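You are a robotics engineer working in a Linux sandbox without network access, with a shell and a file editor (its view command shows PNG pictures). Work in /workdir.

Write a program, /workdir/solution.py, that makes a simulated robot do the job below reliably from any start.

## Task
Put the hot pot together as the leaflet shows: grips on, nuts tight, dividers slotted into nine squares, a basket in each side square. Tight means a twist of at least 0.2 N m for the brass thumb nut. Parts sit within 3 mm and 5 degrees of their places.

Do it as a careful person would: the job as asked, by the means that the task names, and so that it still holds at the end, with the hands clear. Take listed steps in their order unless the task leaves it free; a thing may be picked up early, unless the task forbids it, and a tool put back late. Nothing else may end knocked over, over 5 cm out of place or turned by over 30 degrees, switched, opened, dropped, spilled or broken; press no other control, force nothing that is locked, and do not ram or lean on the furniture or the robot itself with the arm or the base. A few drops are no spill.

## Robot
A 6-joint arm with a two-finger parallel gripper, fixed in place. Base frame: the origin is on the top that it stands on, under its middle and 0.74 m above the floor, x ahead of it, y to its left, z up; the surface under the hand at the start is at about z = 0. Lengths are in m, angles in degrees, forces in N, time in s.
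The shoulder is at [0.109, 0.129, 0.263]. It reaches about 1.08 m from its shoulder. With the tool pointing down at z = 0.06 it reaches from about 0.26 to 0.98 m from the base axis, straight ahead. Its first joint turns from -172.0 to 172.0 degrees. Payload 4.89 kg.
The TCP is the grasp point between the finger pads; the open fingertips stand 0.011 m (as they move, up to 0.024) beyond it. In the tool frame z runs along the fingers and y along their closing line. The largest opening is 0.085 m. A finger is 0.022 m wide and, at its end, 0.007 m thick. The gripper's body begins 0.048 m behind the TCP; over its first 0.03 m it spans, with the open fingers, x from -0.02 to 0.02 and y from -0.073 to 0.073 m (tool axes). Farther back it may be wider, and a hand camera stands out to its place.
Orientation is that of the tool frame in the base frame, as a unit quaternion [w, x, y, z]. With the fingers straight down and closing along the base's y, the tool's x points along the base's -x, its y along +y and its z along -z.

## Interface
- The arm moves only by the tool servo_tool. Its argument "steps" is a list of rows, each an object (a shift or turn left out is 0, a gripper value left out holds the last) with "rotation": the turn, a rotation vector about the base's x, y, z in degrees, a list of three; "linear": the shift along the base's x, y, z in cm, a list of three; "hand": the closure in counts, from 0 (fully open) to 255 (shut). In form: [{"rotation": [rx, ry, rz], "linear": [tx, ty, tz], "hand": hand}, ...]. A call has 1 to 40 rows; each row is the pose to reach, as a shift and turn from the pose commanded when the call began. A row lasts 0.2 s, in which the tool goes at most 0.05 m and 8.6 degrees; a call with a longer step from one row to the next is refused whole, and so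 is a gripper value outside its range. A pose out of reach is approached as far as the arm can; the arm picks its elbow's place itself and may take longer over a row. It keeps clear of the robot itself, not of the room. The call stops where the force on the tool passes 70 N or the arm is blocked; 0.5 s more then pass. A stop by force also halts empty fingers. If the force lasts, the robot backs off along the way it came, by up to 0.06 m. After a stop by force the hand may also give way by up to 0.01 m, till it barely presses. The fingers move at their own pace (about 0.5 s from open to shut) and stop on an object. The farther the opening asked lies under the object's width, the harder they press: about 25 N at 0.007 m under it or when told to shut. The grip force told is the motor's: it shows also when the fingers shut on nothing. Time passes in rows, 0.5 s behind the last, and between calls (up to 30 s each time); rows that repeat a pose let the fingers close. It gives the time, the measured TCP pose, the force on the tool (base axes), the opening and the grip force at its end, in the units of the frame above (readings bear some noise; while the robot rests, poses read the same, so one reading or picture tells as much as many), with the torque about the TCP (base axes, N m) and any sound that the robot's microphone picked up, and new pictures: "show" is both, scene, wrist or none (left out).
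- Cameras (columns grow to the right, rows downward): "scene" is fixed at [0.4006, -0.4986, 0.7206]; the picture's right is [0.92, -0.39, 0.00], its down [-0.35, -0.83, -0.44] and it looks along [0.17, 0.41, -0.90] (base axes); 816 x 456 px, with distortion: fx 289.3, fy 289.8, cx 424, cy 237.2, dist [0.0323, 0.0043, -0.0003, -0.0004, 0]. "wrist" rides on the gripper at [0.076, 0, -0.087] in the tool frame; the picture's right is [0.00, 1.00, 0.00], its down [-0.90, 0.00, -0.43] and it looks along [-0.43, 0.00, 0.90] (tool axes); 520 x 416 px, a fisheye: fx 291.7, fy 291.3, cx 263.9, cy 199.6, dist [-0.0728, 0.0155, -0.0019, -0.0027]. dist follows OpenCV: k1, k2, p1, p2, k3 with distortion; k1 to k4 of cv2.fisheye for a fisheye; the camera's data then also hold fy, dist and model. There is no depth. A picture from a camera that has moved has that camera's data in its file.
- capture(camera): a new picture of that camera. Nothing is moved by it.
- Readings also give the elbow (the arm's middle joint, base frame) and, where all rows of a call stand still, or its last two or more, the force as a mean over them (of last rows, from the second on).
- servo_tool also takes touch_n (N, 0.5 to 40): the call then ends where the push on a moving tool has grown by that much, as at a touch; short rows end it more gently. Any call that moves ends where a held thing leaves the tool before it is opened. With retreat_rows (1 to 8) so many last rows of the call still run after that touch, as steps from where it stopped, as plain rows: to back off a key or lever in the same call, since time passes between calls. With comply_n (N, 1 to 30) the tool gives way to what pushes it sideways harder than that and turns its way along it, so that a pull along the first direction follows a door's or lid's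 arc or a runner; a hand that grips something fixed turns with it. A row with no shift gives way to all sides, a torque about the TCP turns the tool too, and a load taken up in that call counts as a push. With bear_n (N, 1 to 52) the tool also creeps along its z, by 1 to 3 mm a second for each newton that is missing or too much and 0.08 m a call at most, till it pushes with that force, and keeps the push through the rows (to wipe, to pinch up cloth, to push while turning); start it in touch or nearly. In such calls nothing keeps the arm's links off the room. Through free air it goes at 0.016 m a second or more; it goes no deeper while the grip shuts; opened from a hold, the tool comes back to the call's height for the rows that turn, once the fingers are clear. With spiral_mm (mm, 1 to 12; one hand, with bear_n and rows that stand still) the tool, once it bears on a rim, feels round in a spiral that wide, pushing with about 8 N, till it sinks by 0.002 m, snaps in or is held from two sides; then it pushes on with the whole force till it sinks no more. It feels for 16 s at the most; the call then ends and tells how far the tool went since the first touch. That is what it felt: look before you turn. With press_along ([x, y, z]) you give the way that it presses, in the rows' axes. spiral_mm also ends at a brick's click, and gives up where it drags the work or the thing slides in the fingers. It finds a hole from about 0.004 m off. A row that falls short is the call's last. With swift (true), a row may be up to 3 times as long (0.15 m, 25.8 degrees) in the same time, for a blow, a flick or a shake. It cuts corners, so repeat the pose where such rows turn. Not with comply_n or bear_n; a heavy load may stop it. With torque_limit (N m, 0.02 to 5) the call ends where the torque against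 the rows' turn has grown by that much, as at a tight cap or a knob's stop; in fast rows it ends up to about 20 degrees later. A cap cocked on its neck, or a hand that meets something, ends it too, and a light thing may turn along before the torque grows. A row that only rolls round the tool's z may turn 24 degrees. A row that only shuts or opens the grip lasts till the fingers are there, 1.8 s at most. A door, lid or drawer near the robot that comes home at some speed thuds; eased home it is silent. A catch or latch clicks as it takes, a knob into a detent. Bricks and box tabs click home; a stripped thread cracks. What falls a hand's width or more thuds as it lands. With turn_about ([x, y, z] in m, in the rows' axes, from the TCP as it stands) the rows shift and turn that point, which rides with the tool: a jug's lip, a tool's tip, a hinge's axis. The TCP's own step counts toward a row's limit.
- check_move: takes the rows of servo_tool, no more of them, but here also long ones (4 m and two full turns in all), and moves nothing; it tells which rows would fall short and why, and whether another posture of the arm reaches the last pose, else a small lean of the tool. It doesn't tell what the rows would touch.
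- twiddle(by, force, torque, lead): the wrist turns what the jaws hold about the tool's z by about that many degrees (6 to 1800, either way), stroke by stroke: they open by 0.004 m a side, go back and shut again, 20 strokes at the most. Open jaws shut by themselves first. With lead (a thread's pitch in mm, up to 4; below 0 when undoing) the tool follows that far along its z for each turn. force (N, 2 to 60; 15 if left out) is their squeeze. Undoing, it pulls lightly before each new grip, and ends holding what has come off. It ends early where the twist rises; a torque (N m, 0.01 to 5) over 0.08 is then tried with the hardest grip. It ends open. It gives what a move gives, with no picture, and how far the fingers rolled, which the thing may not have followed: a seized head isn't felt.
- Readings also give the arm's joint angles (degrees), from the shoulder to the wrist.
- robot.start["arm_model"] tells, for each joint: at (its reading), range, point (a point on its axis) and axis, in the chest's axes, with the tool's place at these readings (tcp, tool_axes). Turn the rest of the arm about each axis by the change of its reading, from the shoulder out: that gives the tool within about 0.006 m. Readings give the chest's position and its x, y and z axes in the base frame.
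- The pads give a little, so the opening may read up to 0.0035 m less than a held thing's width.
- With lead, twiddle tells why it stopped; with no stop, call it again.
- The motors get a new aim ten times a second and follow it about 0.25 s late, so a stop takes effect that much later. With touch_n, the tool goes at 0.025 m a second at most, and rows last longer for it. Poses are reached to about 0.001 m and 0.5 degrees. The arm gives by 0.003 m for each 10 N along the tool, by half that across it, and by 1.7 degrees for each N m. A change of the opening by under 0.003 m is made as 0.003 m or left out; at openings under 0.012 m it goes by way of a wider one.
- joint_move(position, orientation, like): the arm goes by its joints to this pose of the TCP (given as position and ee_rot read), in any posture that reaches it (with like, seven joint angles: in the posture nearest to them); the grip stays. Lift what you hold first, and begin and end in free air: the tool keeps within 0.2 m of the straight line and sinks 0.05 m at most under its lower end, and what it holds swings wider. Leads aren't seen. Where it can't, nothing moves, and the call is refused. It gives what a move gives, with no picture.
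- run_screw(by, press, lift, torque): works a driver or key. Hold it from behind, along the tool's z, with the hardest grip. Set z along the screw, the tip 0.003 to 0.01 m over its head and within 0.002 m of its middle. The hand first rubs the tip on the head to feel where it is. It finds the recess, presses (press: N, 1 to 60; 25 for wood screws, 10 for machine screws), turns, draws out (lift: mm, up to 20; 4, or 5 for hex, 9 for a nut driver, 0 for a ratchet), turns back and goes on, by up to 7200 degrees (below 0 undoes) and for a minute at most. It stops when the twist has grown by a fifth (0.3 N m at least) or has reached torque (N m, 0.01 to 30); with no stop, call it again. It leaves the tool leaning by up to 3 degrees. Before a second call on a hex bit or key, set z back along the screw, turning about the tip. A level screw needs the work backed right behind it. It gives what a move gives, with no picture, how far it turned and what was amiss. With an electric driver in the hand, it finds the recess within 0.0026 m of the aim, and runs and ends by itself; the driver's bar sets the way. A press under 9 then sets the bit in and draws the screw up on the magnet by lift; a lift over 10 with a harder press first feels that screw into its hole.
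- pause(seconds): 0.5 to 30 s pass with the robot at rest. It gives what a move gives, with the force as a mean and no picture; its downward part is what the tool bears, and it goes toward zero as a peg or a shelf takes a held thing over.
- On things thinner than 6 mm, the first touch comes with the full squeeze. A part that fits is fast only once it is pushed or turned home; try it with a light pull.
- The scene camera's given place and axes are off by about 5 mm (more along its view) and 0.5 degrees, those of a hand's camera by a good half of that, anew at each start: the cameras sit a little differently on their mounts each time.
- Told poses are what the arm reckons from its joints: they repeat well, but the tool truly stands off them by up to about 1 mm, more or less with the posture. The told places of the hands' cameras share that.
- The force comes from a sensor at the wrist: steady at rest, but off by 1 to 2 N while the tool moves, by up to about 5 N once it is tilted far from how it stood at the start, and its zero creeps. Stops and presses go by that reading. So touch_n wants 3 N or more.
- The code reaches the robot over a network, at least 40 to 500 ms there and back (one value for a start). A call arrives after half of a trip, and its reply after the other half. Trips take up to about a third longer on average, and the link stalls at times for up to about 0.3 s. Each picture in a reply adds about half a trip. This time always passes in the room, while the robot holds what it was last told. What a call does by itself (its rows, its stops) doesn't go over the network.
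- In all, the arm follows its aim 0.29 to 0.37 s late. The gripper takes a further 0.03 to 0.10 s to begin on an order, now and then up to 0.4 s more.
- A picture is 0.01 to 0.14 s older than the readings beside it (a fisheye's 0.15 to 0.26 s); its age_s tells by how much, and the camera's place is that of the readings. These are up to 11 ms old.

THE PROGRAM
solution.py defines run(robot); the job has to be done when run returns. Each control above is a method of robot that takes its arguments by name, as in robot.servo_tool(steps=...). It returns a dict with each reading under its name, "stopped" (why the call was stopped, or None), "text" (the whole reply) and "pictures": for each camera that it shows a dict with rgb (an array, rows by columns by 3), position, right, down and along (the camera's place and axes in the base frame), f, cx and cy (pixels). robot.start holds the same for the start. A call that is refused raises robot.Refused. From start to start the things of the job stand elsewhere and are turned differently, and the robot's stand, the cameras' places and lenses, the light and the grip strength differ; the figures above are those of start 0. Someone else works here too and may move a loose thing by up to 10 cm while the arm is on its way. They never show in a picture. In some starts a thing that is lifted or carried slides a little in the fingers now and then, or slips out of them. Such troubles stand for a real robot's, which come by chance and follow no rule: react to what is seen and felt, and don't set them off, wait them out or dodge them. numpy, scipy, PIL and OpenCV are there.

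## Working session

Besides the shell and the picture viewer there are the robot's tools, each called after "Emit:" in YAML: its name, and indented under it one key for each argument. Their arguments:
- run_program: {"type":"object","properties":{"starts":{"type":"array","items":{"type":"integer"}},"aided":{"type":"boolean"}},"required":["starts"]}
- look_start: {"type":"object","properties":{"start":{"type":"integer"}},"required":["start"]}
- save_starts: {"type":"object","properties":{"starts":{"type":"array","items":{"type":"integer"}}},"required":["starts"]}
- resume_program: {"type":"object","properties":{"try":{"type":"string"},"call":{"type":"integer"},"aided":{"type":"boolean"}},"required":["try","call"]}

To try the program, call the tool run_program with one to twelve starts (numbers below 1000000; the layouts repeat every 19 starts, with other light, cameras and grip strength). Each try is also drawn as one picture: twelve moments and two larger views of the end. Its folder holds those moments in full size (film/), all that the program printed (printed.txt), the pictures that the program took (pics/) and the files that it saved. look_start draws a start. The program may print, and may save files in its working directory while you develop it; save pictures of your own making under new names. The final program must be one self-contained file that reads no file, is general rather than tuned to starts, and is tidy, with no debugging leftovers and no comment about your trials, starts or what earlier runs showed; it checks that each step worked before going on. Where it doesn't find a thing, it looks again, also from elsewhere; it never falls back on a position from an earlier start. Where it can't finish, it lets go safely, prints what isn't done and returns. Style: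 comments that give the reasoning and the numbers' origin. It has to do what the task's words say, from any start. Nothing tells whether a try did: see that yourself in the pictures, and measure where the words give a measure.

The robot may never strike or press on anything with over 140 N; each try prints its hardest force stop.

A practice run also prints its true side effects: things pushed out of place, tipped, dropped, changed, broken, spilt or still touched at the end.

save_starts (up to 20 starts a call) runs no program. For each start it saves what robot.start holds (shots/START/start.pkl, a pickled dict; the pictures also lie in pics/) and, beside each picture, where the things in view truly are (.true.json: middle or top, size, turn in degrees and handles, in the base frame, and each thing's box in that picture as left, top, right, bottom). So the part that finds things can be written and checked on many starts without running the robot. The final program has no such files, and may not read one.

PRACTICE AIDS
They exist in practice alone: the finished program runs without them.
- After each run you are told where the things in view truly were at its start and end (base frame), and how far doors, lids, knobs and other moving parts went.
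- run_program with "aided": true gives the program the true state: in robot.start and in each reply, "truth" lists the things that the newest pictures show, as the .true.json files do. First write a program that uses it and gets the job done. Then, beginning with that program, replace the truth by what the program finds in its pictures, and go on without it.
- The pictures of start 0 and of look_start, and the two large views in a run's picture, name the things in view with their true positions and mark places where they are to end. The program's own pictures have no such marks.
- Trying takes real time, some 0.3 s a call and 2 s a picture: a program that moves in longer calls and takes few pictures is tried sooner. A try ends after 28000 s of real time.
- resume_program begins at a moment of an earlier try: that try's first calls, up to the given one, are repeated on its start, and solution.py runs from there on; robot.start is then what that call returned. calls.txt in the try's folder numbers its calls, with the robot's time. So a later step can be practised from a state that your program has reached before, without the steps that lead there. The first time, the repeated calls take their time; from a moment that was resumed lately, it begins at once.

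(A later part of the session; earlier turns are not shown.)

```bash
cd /workdir/dev/src; cat 20_world.py 30_arm.py
```

```text
# ---------------------------------------------------------------------------------- the room

# The arm's lengths, from the joint places in robot.start["arm_model"].
SHOULDER = np.array([0.06, 0.0, 0.263])        # on the first joint's axis
UPPER_ARM, FOREARM, WRIST_LINK, HAND_LENGTH = 0.425, 0.392, 0.100, 0.242
SIDE_OFFSET = 0.134                            # the hand stands this far left of the arm's plane
STRETCH = (0.160, 0.803)                       # shoulder to wrist, short of the elbow's limits
WRIST_TURN = 168.0                             # the last joint stops at 175


def finger_reach(opening):
    """How far the fingertips stand beyond the TCP: they swing on a 57 mm link, from 11 mm when
    open to 24 mm when shut."""
    return math.sqrt(0.05715 ** 2 - (opening / 2 - 0.0049) ** 2) - 0.033


def hand_balls(opening):
    """Balls (x, y, z, radius in the tool's axes) that cover the fingers, the body and the camera."""
    tip, half = finger_reach(opening) + 0.001, opening / 2
    finger = [(0.007, half + 0.0035, tip - 0.004, 0.0045), (-0.007, half + 0.0035, tip - 0.004, 0.0045),
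              (0.0, half + 0.005, tip - 0.022, 0.012), (0.0, half + 0.015, tip - 0.048, 0.019),
              (0.0, half / 2 + 0.038, tip - 0.072, 0.020), (0.0, 0.053, -0.070, 0.022)]
    body = [(0.0, 0.0, -0.072, 0.025), (0.0, 0.0, -0.115, 0.045), (0.0, 0.0, -0.170, 0.045),
            (0.082, 0.0, -0.090, 0.033), (0.055, 0.0, -0.115, 0.020), (-0.044, 0.0, -0.100, 0.036)]
    return np.array(finger + [(x, -y, z, r) for x, y, z, r in finger] + body)


def posture(poses):
    """For tool poses: how far each lies within reach (below 0: out of it), the first joint's
    angle, and balls that cover the arm's links with the elbow up."""
    axes = tool_axes(poses)
    hand, ahead = axes[..., 2], -axes[..., 0]
    wrist = poses[:, :3] - HAND_LENGTH * hand
    out = wrist - SHOULDER
    radius = np.maximum(np.hypot(out[:, 0], out[:, 1]), SIDE_OFFSET + 1e-6)
    swing = bearing(out) - np.degrees(np.arcsin(SIDE_OFFSET / radius))
    forward, left = heading(swing), heading(swing + 90.0)
    link = unit(np.cross(hand, left))
    knuckle = wrist - WRIST_LINK * link
    u, v = ((knuckle - SHOULDER) * forward).sum(1), knuckle[:, 2] - SHOULDER[2]
    stretch = np.hypot(u, v)
    roll = np.degrees(np.arctan2((np.cross(link, ahead) * hand).sum(1), (link * ahead).sum(1)))
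    spare = np.min([stretch - STRETCH[0], STRETCH[1] - stretch, u - 0.03,
                    (WRIST_TURN - np.abs(roll)) * 0.002], axis=0)

    cosine = (UPPER_ARM ** 2 + stretch ** 2 - FOREARM ** 2) / (2 * UPPER_ARM * stretch)
    rise = (np.arctan2(v, u) + np.arccos(np.clip(cosine, -1, 1)))[:, None]
    elbow = SHOULDER + UPPER_ARM * (np.cos(rise) * forward + np.sin(rise) * UP)
    forearm_end = knuckle - SIDE_OFFSET * left
    centres = [wrist, (wrist + knuckle) / 2, knuckle, (knuckle + forearm_end) / 2]
    centres += [elbow + t * (forearm_end - elbow) for t in np.linspace(0, 1, 7)]
    centres += [SHOULDER + t * (elbow - SHOULDER) + SIDE_OFFSET * left for t in np.linspace(0.2, 1, 5)]
    return spare, swing, np.stack(centres, 1)


# The radii of those balls: joint housings, and the thinner tubes between them. The things on the
# table are kept farther from the two long links, as far as the corners of their housings stand out.
LINK_RADII = np.array([0.055, 0.055, 0.062, 0.06, 0.062, *[0.048] * 5, *[0.062] * 6])
LINK_CORNERS = np.array([*[0.0] * 4, *[0.015] * 6, 0.0, *[0.033] * 5])


def block(centre, yaw, half_x, half_y, top, rounding=0.0, bottom=-1.0):
    """An upright obstacle: a rectangle grown by `rounding`, from `bottom` up to `top`."""
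    return [centre[0], centre[1], yaw, half_x, half_y, top, rounding, bottom]


STAND = [block((0.02, -0.04), 0.0, 0.135, 0.17, 0.12),     # the plate that the robot stands on
         block((-0.08, -0.165), 0.0, 0.0, 0.0, 1.2, 0.035)]    # and the pole on its corner
COLUMN = [block(SHOULDER, 0.0, 0.0, 0.0, 0.34, 0.085)]     # the robot's own foot


def blocks_of(thing):
    place, yaw = thing.place, thing.yaw
    if thing.kind == "leaflet":
        steps = [(0.165 * k / 10, LEAFLET_TOP * (k + 1) / 10) for k in range(10)]      # a tent, as a stair
        return [block(thing.point([(front + LEAFLET_DEPTH) / 2, 0, 0]), yaw, (LEAFLET_DEPTH - front) / 2,
                      LEAFLET_HALF + 0.01, top) for front, top in steps]
    if thing.kind == "wall":
        return [block(thing.point([1.0, 0, 0]), yaw, 1.01, 3.0, 3.0)]                  # with 1 cm to spare
    if thing.kind.startswith("pot"):
        return [block(place, yaw, 0.0, 0.0, RIM_TOP, RIM_RADIUS)] + [
            block(thing.point([x, 0, 0]), yaw, *GRIP_HALF[::-1], NUT_TOP) for x in (STUD_X, -STUD_X)]
    foot = place[2]
    shapes = {"rack": [(0.0, 0.0, RACK_TOP, 0.125)],
              "divider": [(DIVIDER_HALF, 0.001, foot + DIVIDER_HEIGHT, 0.0)],
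              "grip": [(*GRIP_HALF, foot + GRIP_HEIGHT, 0.0, foot)],
              "nut": [(0.0, 0.0, foot + NUT_HEIGHT, NUT_RADIUS, foot)],
              "basket": [(0.0, 0.0, foot + BASKET_RIM, BASKET_RADIUS), (0.0, 0.0, foot + KNOB_TOP, KNOB_RADIUS)]}
    return [block(place, yaw, *shape) for shape in shapes[thing.kind]]


def details_of(thing):
    """The bare pot and the bare rack piece by piece, for reaching into them."""
    def both(x, y, *shape):
        return [block(thing.point([side * x, y, 0.0]), thing.yaw, *shape) for side in (1, -1)]

    if thing.kind == "rack":
        posts = [b for y in RACK_SLOTS for b in both(0.06, y, 0.008, 0.009, RACK_POSTS)]
        return [block(thing.place, thing.yaw, 0.07, 0.08, RACK_TOP - DIVIDER_HEIGHT), *posts]
    wall = [block(thing.point((RIM_RADIUS - 0.0035) * heading(turn)), thing.yaw + turn, 0.0033, 0.01, RIM_TOP)
            for turn in np.arange(0.0, 360.0, 10.0)]
    guides = [b for y in (SLOT_X, -SLOT_X) for b in both(0.098, y, 0.007, 0.004, 0.06)]
    lugs = both(LUG_END - 0.023, 0.0, 0.023, LUG_HALF_WIDTH, LUG_TOP, 0.0, LUG_TOP - 0.004)
    studs = both(STUD_X, 0.0, 0.0, 0.0, STUD_TOP, 0.003, LUG_TOP)
    return [block(thing.place, 0.0, 0.0, 0.0, POT_FLOOR, 0.11), *wall, *guides, *lugs, *studs]


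def block_round(part):
    """One obstacle round a part that lies any way up."""
    axis = part.axes[:, 2 if part.kind == "basket" else 0]
    axes = level_axes(bearing(axis))
    low, high = (part.skin @ axes).min(0), (part.skin @ axes).max(0)
    return block(axes @ (low + high) / 2, bearing(axis), *(high - low)[:2] / 2, high[2])


def load_balls(held):
    """Balls that cover a held thing, whose place and axes are given in the tool's."""
    local = {"grip": [(x, 0.0, 0.014, 0.015) for x in (-0.028, 0.0, 0.028)],
             "nut": [(0.0, 0.0, 0.013, 0.014)],
             "basket": [(0.0, 0.0, 0.026, 0.032)],
             "divider": [(x, 0.0, z, 0.016) for x in np.linspace(-0.09, 0.09, 7) for z in (0.015, 0.043)]}[held.kind]
    return np.array([[*held.point(ball[:3]), ball[3]] for ball in local])


def distance(points, blocks):
    """From each point to the nearest block; below 0 inside one."""
    x, y, yaw, half_x, half_y, top, rounding, bottom = np.array(blocks).T
    dx, dy = points[..., :1] - x, points[..., 1:2] - y
    c, s = np.cos(np.radians(yaw)), np.sin(np.radians(yaw))
    u, v = np.abs(dx * c + dy * s) - half_x, np.abs(dy * c - dx * s) - half_y
    flat = np.hypot(np.maximum(u, 0), np.maximum(v, 0)) + np.minimum(np.maximum(u, v), 0) - rounding
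    over = np.maximum(points[..., 2:] - top, bottom - points[..., 2:])
    return (np.hypot(np.maximum(flat, 0), np.maximum(over, 0))
            + np.minimum(np.maximum(flat, over), 0)).min(-1)


def clearance(poses, balls, blocks, overreach=0.0):
    """For each pose, the least gap from the hand (with its load) and the arm to the obstacles,
    the shoulder's own housing among them; a pose out of reach gets -1."""
    spare, swing, links = posture(poses)
    centres = poses[:, None, :3] + np.einsum("nij,mj->nmi", tool_axes(poses), balls[:, :3])
    housing = np.linalg.norm(centres - SHOULDER - SIDE_OFFSET * heading(swing + 90.0)[:, None], axis=-1) - 0.10
    hand = np.minimum(distance(centres, blocks + STAND + COLUMN), housing) - balls[:, 3]
    things = distance(links, blocks) - LINK_CORNERS if blocks else np.inf
    arm = np.minimum(np.minimum(distance(links, STAND), links[..., 2]), things) - LINK_RADII
    # The fingertips are meant to come down to the table, the rest of the hand is not.
    table = np.where(balls[:, 2] < -0.015, centres[..., 2] - balls[:, 3], np.inf)
    return np.where(spare < -overreach, -1.0, np.min([hand.min(1), arm.min(1), table.min(1)], axis=0))


# ---------------------------------------------------------------------------------- moving

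# Openings that the jaws reach at these closure counts, as the gripper reads them.
JAW_OPENINGS = [0.0, 0.0099, 0.0211, 0.0320, 0.0419, 0.0640, 0.0851]
JAW_COUNTS = [255, 224, 192, 160, 128, 64, 0]
ROW_SHIFT, ROW_TURN = 0.042, 7.0               # a row may go 0.05 m and 8.6 degrees


def to_polar(pose):
    """[radius, bearing, z, yaw from the arm's plane, pitch, roll] about the first joint. Paths that
    are straight in these terms neither cut through the base nor wind the wrist past its stop."""
    out = pose[:3] - SHOULDER
    swing = posture(pose[None])[1][0]
    yaw = swing + wrap(pose[3] - swing)
    return np.array([math.hypot(out[0], out[1]), bearing(out), pose[2], yaw - bearing(out), *pose[4:]])


def from_polar(polar):
    flat = SHOULDER + polar[:, :1] * heading(polar[:, 1])
    return np.column_stack([flat[:, :2], polar[:, 2], polar[:, 3] + polar[:, 1], polar[:, 4:]])


def in_rows(dense):
    """Picks rows from a densely sampled path, starting and ending gently."""
    turns = Rotation.from_matrix(tool_axes(dense))
    cost = np.maximum(np.linalg.norm(np.diff(dense[:, :3], axis=0), axis=1) / ROW_SHIFT,
                      np.degrees((turns[1:] * turns[:-1].inv()).magnitude()) / ROW_TURN)
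    along = np.concatenate([[0.0], np.cumsum(cost + 1e-9)])
    count = math.ceil(along[-1]) + 2
    pace = np.minimum(1.0, 0.4 * np.minimum(np.arange(count) + 1, count - np.arange(count)))
    at = np.cumsum(pace) / pace.sum() * along[-1]
    return np.column_stack([np.interp(at, along, column) for column in dense.T])


def polar_path(corners):
    legs = [from_polar(np.linspace(a, b, 30)) for a, b in zip(corners, corners[1:])]
    return in_rows(np.vstack(legs))


def above(polar, height):
    """A polar pose raised to `height`, and drawn in as far as the arm's reach then calls for."""
    if polar[2] >= height:
        return polar
    options = np.array([[polar[0] - inward, polar[1], height, *polar[3:]] for inward in np.arange(0.0, 0.1, 0.01)])
    return options[np.argmax(posture(from_polar(options))[0] > 0.002)]


def is_free(rows, start, balls, blocks, margin):
    """Whether these rows keep `margin` off everything. From a start that is closer than that to
    something, they have to lead steadily out. In passing, the arm may use a little of the reach
    that is kept in reserve."""
    poses = np.vstack([start, rows, (rows[1:] + rows[:-1]) / 2])
    gaps = clearance(poses, balls, blocks, overreach=0.004)
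    leaving = max(gaps[0], -0.05) - 0.002 + 0.1 * np.linalg.norm(poses[:, :3] - start[:3], axis=1)
    return (gaps >= np.minimum(margin, leaving))[1:].all()


def route(start, goal, balls, blocks, lowest):
    """Rows that go up to at least `lowest`, across and down, 15 mm off everything or at need 6 mm
    (or as far off as the ends are); or None. Where no plain arc will do, the arm swings before or
    after it changes its reach, or turns the hand at mid reach, if need be well ahead of the pole."""
    ends = clearance(np.array([start, goal]), balls, blocks)
    if ends[1] < 0:
        return None
    a, b = to_polar(start), to_polar(goal)
    half, ahead = (a + b) / 2, np.array([1.0, 0.7, 1.0, 1.0, 1.0, 1.0])
    detours = ([], [(a[0], half)], [(b[0], half)], *([(radius, a), (radius, b)] for radius in (0.55, 0.75, 0.42)),
               [(a[0], (a + half) / 2), (0.55, half), (0.55, b)], [(b[0] - 0.1, b)],
               [(0.75, a * ahead), (0.75, b * ahead)])
    for margin, detour, height in itertools.product((0.015, 0.006), detours, lowest + np.array([0.0, 0.05, 0.12, 0.2])):
        over_a, over_b = above(a, height), above(b, height)
        level = max(over_a[2], over_b[2])
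        rows = polar_path([a, over_a, *([radius, c[1], level, *c[3:]] for radius, c in detour), over_b, b])
        if is_free(rows, start, balls, blocks, np.clip(ends.min() - 0.002, 0.0, margin)):
            return rows
    return None


class Arm:
    """The robot's controls in terms of absolute poses."""

    def __init__(self, robot):
        self.robot = robot
        self.mount = np.zeros(6)
        self.bias = np.zeros(3)
        self.sightings = []
        self.take(robot.start)

    def take(self, reading):
        """Keeps a reading. Rows count from the last commanded pose, which is taken to be the
        measured one; so each move also works off the small error that the last one left."""
        self.reading = reading
        w, x, y, z = reading["ee_rot"]
        self.point = np.array(reading["position"], float) - self.bias
        self.axes = Rotation.from_quat([x, y, z, w]).as_matrix()
        self.opening = reading["opening"]
        return reading

    @property
    def pose(self):
        return pose_of(self.point, self.axes)

    @property
    def holds(self):
        """Whether the jaws press on something; the thinnest thing, a divider, reads about 1.5 mm."""
        return self.reading["grip_force"] > 3.0 and self.opening > 0.0007

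    def rows_to(self, poses):
        turns = Rotation.from_matrix(tool_axes(poses) @ self.axes.T)
        return [{"linear": ((pose[:3] - self.point) * 100).tolist(), "rotation": turn.tolist()}
                for pose, turn in zip(poses, turns.as_rotvec(degrees=True))]

    def call(self, control, **arguments):
        """Works one of the robot's controls; returns why it was stopped, if it was."""
        try:
            return self.take(getattr(self.robot, control)(**arguments))["stopped"] or ""
        except self.robot.Refused as refusal:
            raise Trouble(f"{control} was refused: {refusal}") from refusal

    def servo(self, rows, **options):
        """Runs rows and returns what was amiss, if anything: a stop, or a link that began to lean."""
        held, leant = self.holds and "hand" not in rows[0], "leant" in self.reading["text"]
        stop = self.call("servo_tool", steps=rows, **options)
        if "left the tool" in stop or (held and not self.holds):
            raise Dropped("it slipped out of the fingers", self.point)
        return stop or ("the arm leant on something" if "leant" in self.reading["text"] and not leant else "")

    def follow(self, poses, **options):
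        """Runs through the poses and comes to rest; tells whether a touch that was asked for ended
        that. From anything else that stops it, the arm draws back the way it came."""
        most = 22 if np.ptp(poses[:, 3]) > 90 else 39      # a call stays under half a turn
        for part in np.array_split(poses, math.ceil(len(poses) / most)):
            path, rows = np.vstack([self.pose, part]), self.rows_to(part)
            stop = self.servo(rows + rows[-1:], **options)
            if "force" in stop and "touch_n" in options:
                return True
            if stop:
                here = np.argmin([np.abs(self.offset_to(pose) * [1, 1, 1, 0.005, 0.005, 0.005]).sum() for pose in path])
                self.servo(self.rows_to(self.line_to(path[max(0, here - 2)])))
            if stop or "out of reach" in self.reading["text"]:
                raise Stuck(f"a move ended early: {stop or 'out of reach'}")
        return False

    def offset_to(self, goal):
        offset = goal - self.pose
        offset[3] = wrap(offset[3])
        return offset

    def line_to(self, goal):
        return in_rows(self.pose + np.linspace(0, self.offset_to(goal), 10))

    def straight(self, goal):
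        self.follow(self.line_to(goal))

    def settle_on(self, goal):
        """Each move ends up to 1 mm and 0.5 degrees off, so it is repeated for a better end."""
        for _ in range(4):
            offset = self.offset_to(goal)
            if np.abs(offset[:3]).max() < 0.00025 and np.abs(offset[3:]).max() < 0.15:
                break
            self.straight(goal)

    def feel(self, goal, force, pace=0.002):
        """A slow straight move (`pace` a row, as a stop takes effect 0.3 s late) that ends at a
        touch; tells whether it did."""
        offset = self.offset_to(goal)
        count = min(39, math.ceil(np.linalg.norm(offset[:3]) / pace + 0.1))
        return self.follow(self.pose + np.linspace(0, offset, count + 1)[1:], touch_n=force)

    def jaws(self, *openings):
        counts = np.interp([*openings, openings[-1], openings[-1]], JAW_OPENINGS, JAW_COUNTS)
        self.servo([{"hand": float(count)} for count in counts])

    def shut_on(self, width, over):
        """Shuts the jaws and tells whether they stop on a thing this wide, or up to `over` wider.
        From wide open the fingertips swing down fast, and could ram the table. So on a wide thing
        they go in the gripper's smallest steps, to 7 mm under its width, which gives the full squeeze."""
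        self.jaws(*np.arange(width - 0.007, self.opening - 0.003, 0.0035)[::-1] if width > 0.04 else [0.0])
        note('shut', width, self.opening, self.reading['grip_force'], self.pose, self.reading['ft_force'])  #DBG
        return self.holds and -min(0.004, width / 2) < self.opening - width < over

    def look(self):
        """A picture from the hand, after a rest longer than the picture's age."""
        self.servo([{}] * 2, show="wrist")
        view = View(self.reading["pictures"]["wrist"], self.opening, self.mount)
        self.sightings.append((view.told_axes, self.reading["position"] - view.told_place))
        return view

    def find_bias(self):
        """The told places of the tool and of its camera disagree by up to a millimetre, the same
        way all over the table. Pictures taken all ways round tell that from the fixed step
        between the two; from here on the tool is read in the camera's terms."""
        design = np.vstack([np.hstack([axes, np.eye(3)[:, :2]]) for axes, _ in self.sightings])
        steps = np.concatenate([step for _, step in self.sightings])
        self.bias[:2] = np.linalg.lstsq(design, steps, rcond=None)[0][3:]
        self.take(self.reading)
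```

```bash
cd /workdir/dev/src; cat 40_find.py 50_measure.py
```

```text
# ---------------------------------------------------------------------------------- finding

class Plan:
    """A square of the table seen from above, put together from several pictures. What lies at
    the plan's height is sharp in it; other things are smeared, differently by each picture."""

    def __init__(self, views, centre, half, height, cell):
        ticks = np.arange(-half, half + cell / 2, cell)
        x, y = np.meshgrid(ticks + centre[0], ticks + centre[1])
        self.points = np.stack([x, y, np.full_like(x, height)], -1)
        self.cell = cell
        self.sights = []
        for view in views:
            sight = view.place - self.points
            steepness = sight[..., 2] / np.linalg.norm(sight, axis=-1)
            self.sights.append((view, view.project(self.points), steepness ** 6))

    def share(self, material):
        """The material's share in each cell, steep pictures counting most; 0 where none shows."""
        total, weights = 0.0, 1e-9
        for view, pixels, weight in self.sights:
            value = view.at(view.looks[material], pixels)
            total = total + np.nan_to_num(value) * weight
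            weights = weights + np.isfinite(value) * weight
        return (total / weights).astype(np.float32)

    def mean_over(self, image, shape, reach, yaw):
        """The mean of `image` over a shape (a test of x, y) laid on every cell, turned by `yaw`."""
        count = math.ceil(reach / self.cell)
        x, y = np.meshgrid(*[np.arange(-3 * count - 1, 3 * count + 2) * self.cell / 3] * 2)
        c, s = math.cos(math.radians(yaw)), math.sin(math.radians(yaw))
        fine = shape(x * c + y * s, y * c - x * s).astype(np.float32)
        kernel = cv2.resize(fine, (2 * count + 1,) * 2, interpolation=cv2.INTER_AREA)
        return cv2.filter2D(image, -1, kernel / kernel.sum(), borderType=cv2.BORDER_CONSTANT)

    def peaks(self, score_at, yaws, least, apart, allowed=True):
        """The best places and turns by `score_at(yaw)`, as (score, [x, y, 0], yaw), best first."""
        scores = np.array([score_at(yaw) for yaw in yaws])
        best = scores.max(0) * allowed
        found = []
        while best.max() > least:
            at = np.unravel_index(best.argmax(), best.shape)
            found.append((float(best[at]), self.points[at] * [1, 1, 0], yaws[scores[:, at[0], at[1]].argmax()]))
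            best[np.linalg.norm(self.points - self.points[at], axis=-1) < apart] = 0.0
        return found


def rectangle(half_x, half_y, middle_x=0.0):
    return lambda x, y: (np.abs(x - middle_x) < half_x) & (np.abs(y) < half_y)


def ring(inner, outer):
    return lambda x, y: (np.hypot(x, y) >= inner) & (np.hypot(x, y) < outer)


def frame(half_x, half_y, gap, width):
    outer = rectangle(half_x + gap + width, half_y + gap + width)
    return lambda x, y: outer(x, y) & ~rectangle(half_x + gap, half_y + gap)(x, y)


def spot_pots(views, centre, half):
    """Steel discs of the pot's size with the table round them and a lug on either side."""
    plan = Plan(views, centre, half, 0.064, 0.005)
    steel, table = plan.share("steel"), plan.share("table")
    disc = plan.mean_over(steel, ring(0.0, 0.106), 0.11, 0.0) * plan.mean_over(table, ring(0.121, 0.14), 0.14, 0.0)

    def score(yaw):
        lugs = plan.mean_over(steel, lambda x, y: rectangle(0.02, 0.033, 0.14)(np.abs(x), y), 0.165, yaw)
        return disc * (1.0 + lugs) / 2

    return plan.peaks(score, np.arange(0.0, 180.0, 4.0), 0.2, 0.15)


def spot_leaflets(views, pot):
    """The leaflet's lower edge, 0.42 long: paper behind it, table before it and past its ends
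    (which tells it from the table's own edge). The yaw points from that edge to the back."""
    plan = Plan(views, pot, 0.6, 0.0, 0.005)
    paper, table = plan.share("paper"), plan.share("table")

    def past_ends(x, y):
        return rectangle(0.015, 0.245, 0.015)(x, y) & (np.abs(y) > 0.215)

    def score(yaw):
        return (plan.mean_over(paper, rectangle(0.015, 0.21, 0.015), 0.215, yaw)
                * plan.mean_over(table, rectangle(0.015, 0.21, -0.015), 0.215, yaw)
                * (0.3 + 0.7 * plan.mean_over(table, past_ends, 0.25, yaw))
                * ((plan.points - pot) @ heading(yaw) > 0.12))

    near = np.linalg.norm(plan.points - pot, axis=-1) < 0.35
    return plan.peaks(score, np.arange(0.0, 360.0, 3.0), 0.35, 0.3, near)


def spot_wall(views, leaflet):
    """The wall stands along the table's edge behind the leaflet, which may be some degrees askew to
    it. That edge shows to both sides of the leaflet; where it doesn't, the leaflet's back stands in."""
    plan = Plan(views, leaflet.place, 0.65, 0.0, 0.005)
    table, points = plan.share("table").ravel(), plan.points.reshape(-1, 3) - leaflet.place
    found = [(0.2, LEAFLET_DEPTH, leaflet.yaw)]
    for yaw in leaflet.yaw + np.arange(-12.0, 12.1, 0.5):
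        back, side, _ = (points @ level_axes(yaw)).T
        beside = np.abs(np.abs(side) - 0.45) < 0.15
        sums, depths = np.histogram(back[beside], 60, (0.05, 0.35), weights=table[beside])
        steps = np.correlate(sums / np.histogram(back[beside], depths)[0], [0.5, 0.5, -0.5, -0.5])
        found.append((steps.max(), depths[steps.argmax() + 2], yaw))
    _, depth, yaw = max(found)
    note('wall', *max(found))  #DBG
    return upright("wall", leaflet.place + depth * heading(yaw), yaw)


# What each loose thing shows from above: material, height, its shape, a band round it that is
# free of that material, and the reach of both.
PATCHES = {"grip": ("wood", 0.012, rectangle(0.038, 0.012), frame(0.040, 0.014, 0.006, 0.008), 0.062),
           "nut": ("brass", 0.011, ring(0.003, 0.012), ring(0.020, 0.028), 0.028),
           "basket": ("red", 0.098, ring(0.0, 0.007), ring(0.020, 0.028), 0.028),
           "rack": ("rack", 0.020, ring(0.0, 0.060), ring(0.130, 0.160), 0.160)}


def spot_parts(views, kind, centre, half, blocks):
    """Things of a kind that lie clear of these obstacles. The table has to show round them,
    which rules out the leaflet's drawings and the furniture."""
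    material, height, shape, band, reach = PATCHES[kind]
    plan = Plan(views, centre, half + reach, height, 0.006 if kind == "rack" else 0.002)
    stuff = plan.share(material)
    allowed = plan.mean_over(plan.share("table"), band, reach, 0.0) > 0.25
    allowed &= np.linalg.norm((plan.points - centre)[..., :2], axis=-1) < half
    if blocks:
        allowed[allowed] = distance(plan.points[allowed] * [1, 1, 0], blocks) > 0.006

    def score(yaw):
        return plan.mean_over(stuff, shape, reach, yaw) - plan.mean_over(stuff, band, reach, yaw)

    yaws = np.arange(0.0, 180.0, 6.0) if kind == "grip" else [0.0]
    return plan.peaks(score, yaws, 0.4, 0.75 * reach, allowed)


def spot_dividers(views, rack):
    """The dividers' faces mirror the table and the rack, but their top edges show as grey lines."""
    plan = Plan(views, rack, 0.2, RACK_TOP, 0.001)
    steel = plan.share("steel")

    def score(yaw):
        return (plan.mean_over(steel, rectangle(0.101, 0.0013), 0.11, yaw)
                - plan.mean_over(steel, frame(0.101, 0.0013, 0.003, 0.005), 0.11, yaw))

    near = np.linalg.norm((plan.points - rack)[..., :2], axis=-1) < 0.11
    rough = plan.peaks(score, np.arange(0.0, 180.0, 2.0), 0.12, 1.0, near)
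    if not rough:
        return []
    found = []
    for peak in plan.peaks(score, rough[0][2] + np.arange(-3.0, 3.1, 0.5), 0.3, 0.02, near):
        # A line also fits fairly well when shifted along itself; keep the best on each line.
        if all(abs((peak[1] - other[1]) @ heading(other[2] + 90.0)) > 0.015 for other in found):
            found.append(peak)
    return found


# ---------------------------------------------------------------------------------- measuring

def circle(radius, count, middle_x=0.0):
    """Points on a level circle, and the outward direction at each."""
    out = heading(np.arange(count) * 360.0 / count)
    return out * radius + [middle_x, 0.0, 0.0], out


def sides(start, end, outward, count):
    """Points on a level line and on its mirror image through the origin."""
    points, out = np.linspace([*start, 0.0], [*end, 0.0], count), np.tile([*outward, 0.0], (count, 1))
    return np.vstack([points, -points]), np.vstack([out, -out])


def silhouette(eye, curve, low, high, rounding=0.0):
    """The outline of an upright prism with rounded edges: its lower edge where a side faces the
    eye, else its upper one. Rows of (point, direction along the edge, direction outward)."""
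    points, out = curve
    facing = ((eye - points) * out).sum(1) > 0
    core = points - rounding * out + np.where(facing, low + rounding, high - rounding)[:, None] * UP
    along = np.cross(UP, out)
    normal = unit(np.cross(along, core - eye))
    normal *= np.sign((normal * out).sum(1))[:, None]
    return np.stack([core + rounding * normal, along, normal], 1)


def hole(eye, radius, middle_x, top):
    points, out = circle(radius, 16, middle_x)
    return silhouette(eye, (points, -out), top, top)


def pot_outline(eye, grips):
    """The rim where the table shows behind it, and what is bare of the lugs. The first grip
    goes on the lug at +x."""
    points, out = circle(RIM_RADIUS, 180)
    clear = (out @ eye < RIM_RADIUS - 0.016) & (np.abs(points[:, 1]) > LUG_HALF_WIDTH)
    curves = [sides((0.121, y), (0.157, y), (0, np.sign(y)), 28) for y in (LUG_HALF_WIDTH, -LUG_HALF_WIDTH)]
    curves.append(sides((LUG_END, -0.029), (LUG_END, 0.029), (1, 0), 24))
    lugs = np.vstack([silhouette(eye, curve, LUG_TOP - 0.003, LUG_TOP) for curve in curves])
    x = lugs[:, 0, 0]
    bare = (np.abs(x) < STUD_X - GRIP_HALF[1] - 0.002) | (grips == 0) | ((grips == 1) & (x < 0))
    return np.vstack([silhouette(eye, (points[clear], out[clear]), 0.0, RIM_TOP, 0.0064), lugs[bare]])


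def grip_outline(eye):
    x, y = GRIP_HALF
    curves = [sides((0.004 - x, y), (x - 0.004, y), (0, 1), 24), sides((x, 0.003 - y), (x, y - 0.003), (1, 0), 16)]
    return np.vstack([silhouette(eye, curve, 0.0, GRIP_HEIGHT) for curve in curves]
                     + [hole(eye, 0.0032 if k else 0.0036, k * HOLE_PITCH, GRIP_HEIGHT) for k in (-1, 0, 1)])


def nut_outline(eye):
    return np.vstack([silhouette(eye, circle(NUT_RADIUS, 64), NUT_COLLAR, NUT_HEIGHT, 0.001),
                      hole(eye, 0.003, 0.0, NUT_HEIGHT)])


def knob_outline(eye):
    return silhouette(eye, circle(KNOB_RADIUS, 36), KNOB_FOOT, KNOB_TOP, 0.006)


def basket_outline(eye):
    rim = silhouette(eye, circle(BASKET_RADIUS, 96), BASKET_RIM - 0.0024, BASKET_RIM, 0.0012)
    return np.vstack([knob_outline(eye), rim])


# For each kind: its outline, a mix of red, green and blue that is higher on it than beside it,
# and the least step in that mix that counts as its edge (about a third of the step in good light).
NOT_GREEN = (0.5, -1.0, 0.5)
POT_KINDS = ("pot", "pot with one grip", "pot with two grips")
OUTLINES = {**{kind: (functools.partial(pot_outline, grips=grips), NOT_GREEN, 9.0)
               for grips, kind in enumerate(POT_KINDS)},
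            "grip": (grip_outline, (1.0, -1.0, 0.0), 8.0),
            "nut": (nut_outline, (1.0, 0.0, -1.0), 14.0),
            "basket": (basket_outline, (1.0, -1.0, 0.0), 10.0),
            "knob": (knob_outline, (1.0, -1.0, 0.0), 15.0)}


def trace(view, thing, reach):
    """Looks for the thing's outline within `reach` pixels of where it should show. Returns the
    outline's points that were found, the pixels and normals there, and how many were in sight."""
    outline, mix, least = OUTLINES[thing.kind]
    points, along, out = np.moveaxis(outline((view.place - thing.place) @ thing.axes), 1, 0)
    pixels = view.project(thing.point(points))
    tangent = unit(view.project(thing.point(points + 1e-4 * along)) - pixels)
    normal = tangent[:, ::-1] * [1, -1]
    normal *= np.sign(((view.project(thing.point(points + 1e-4 * out)) - pixels) * normal).sum(1))[:, None]

    offsets = np.arange(-reach - 4.0, reach + 4.1, 0.5)
    across = pixels[:, None] + normal[:, None] * offsets[:, None]
    image = view.rgb @ np.float32(mix)
    if thing.kind in POT_KINDS:
        image[view.burnt] = np.nan                     # glare on the steel spreads past its edge
    profile = np.mean([view.at(image, across + side * tangent[:, None]) for side in (-1, 0, 1)], axis=0)
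    in_sight = np.isfinite(profile[:, np.abs(offsets) < 4.1]).all(1)

    # The edge is the strongest step down; its place follows from the area under that step.
    windows = np.lib.stride_tricks.sliding_window_view(profile, 17, axis=1)
    drop = np.nan_to_num(windows[..., 2:8].mean(-1) - windows[..., 9:15].mean(-1), nan=-1.0)
    best = drop.argmax(1)
    window = windows[np.arange(len(best)), best]
    inside, outside = window[:, 1:4].mean(1), window[:, 13:16].mean(1)
    step = np.maximum(inside - outside, 1e-6)
    shift = 0.5 * (((window[:, 4:13] - outside[:, None]) / step[:, None]).sum(1) - 4.5)
    found = (step > least) & (np.abs(shift) < 1.0)
    edges = pixels + normal * (offsets[best + 8] + shift)[:, None]
    return points[found], edges[found], normal[found], in_sight.sum()


def spread(x, y, z, about_x, about_y, about_z):
    """How far a thing may be from where it is thought to be, along and about its own axes."""
    return np.array([x, y, z, *np.radians([about_x, about_y, about_z])])


ON_TABLE = spread(0.02, 0.02, 0.0001, 0.005, 0.005, 10.0)
UNTURNED = spread(0.02, 0.02, 0.0001, 0.005, 0.005, 0.3)
MOUNT = spread(0.003, 0.003, 0.003, 0.3, 0.3, 0.3)     # as the robot's description gives it


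def softened(miss):
    """A miss as it counts in a least-squares fit in which the large ones hardly matter."""
    return np.sign(miss) * np.sqrt(np.log1p(miss ** 2))


def fit(views, thing, leeway, reaches=(8, 4, 2), calibrate=False):
    """Moves a thing, and with `calibrate` also the camera's mount, till its outline lies on the
    edges in the pictures. Returns the thing, the share of the outline that then lies within a
    pixel of an edge, and the mount."""
    scale = np.concatenate([leeway, MOUNT]) if calibrate else leeway
    state = np.zeros(len(scale))
    for reach in reaches:
        traces = [trace(view, thing.moved(state * scale), reach) for view in views]

        def misses(state):
            moved = thing.moved(state * scale)
            for view in views if calibrate else ():
                view.set_mount(state[6:] * MOUNT)
            return np.concatenate([((view.project(moved.point(points)) - edges) * normals).sum(1)
                                   for view, (points, edges, normals, _) in zip(views, traces)])

        def costs(state):
            # Edges are good to about half a pixel; those much farther off are someone else's.
            soft = max(0.5, reach / 5)
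            return np.concatenate([softened(misses(state) / soft), state])

        state = least_squares(costs, state, max_nfev=25).x
    share = (np.abs(misses(state)) < 1.0).sum() / max(20, sum(t[3] for t in traces))
    return thing.moved(state * scale), share, (state * scale)[6:]


def top_edge(view, divider, along):
    """Colours across a divider's top edge, 5 mm to either side, at these places along it. The
    band lies at the foot of the 3 mm chamfers, where the divider has its full length."""
    x, y = np.meshgrid(along, np.arange(-0.005, 0.0051, 0.0005))
    points = divider.point(np.stack([x, y, np.full_like(x, DIVIDER_HEIGHT - 0.003)], -1))
    return np.stack([view.read(view.rgb[..., channel], points) for channel in range(3)], -1)


def divider_shift(view, divider, ends=(1, -1)):
    """How far along itself a divider stands from where it is thought to be, by the given ends of
    its top edge, and how plainly (0 to 1) they show. The edge differs from both its sides."""
    shifts = np.arange(-0.034, 0.0341, 0.00025)
    step = np.repeat([1.0, -1.0], 16) / 16             # 4 mm of edge, then 4 mm without
    scores = []
    for end in ends:
        band = top_edge(view, divider, end * DIVIDER_HALF + shifts)
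        band = np.stack([band.mean(-1), 3.0 * band @ NOT_GREEN], -1)
        contrast = np.minimum(*[np.linalg.norm(band[7:14] - side, axis=-1) for side in (band[:7], band[14:])])
        shows = ramp(contrast.max(0), 12.0, 36.0)
        scores.append(np.nan_to_num(np.correlate(shows, end * step, "valid")))
    score = (np.mean(scores, 0) + np.min(scores, 0)) / 2
    best = score.argmax()
    return shifts[best + 15] + 0.000125, score[best]


def slots_up(view, divider, ends=(1, -1)):
    """Whether the top edge is broken at the slots towards these ends. An open slot shows the wooden
    rack, and has under half of the steel's blue; a mere reflection seldom takes a quarter."""
    def dip(end):
        along = end * SLOT_X + np.arange(-0.012, 0.0121, 0.0005)
        blue = np.convolve(np.nan_to_num(top_edge(view, divider, along)[6:15, :, 2]).max(0), np.ones(3) / 3, "valid")
        return 1.0 - blue[13:-13].min() / max(1.0, min(blue[:8].mean(), blue[-8:].mean()))

    note('dip', [dip(end) for end in ends])  #DBG
    return np.mean([dip(end) for end in ends]) > 0.3
```

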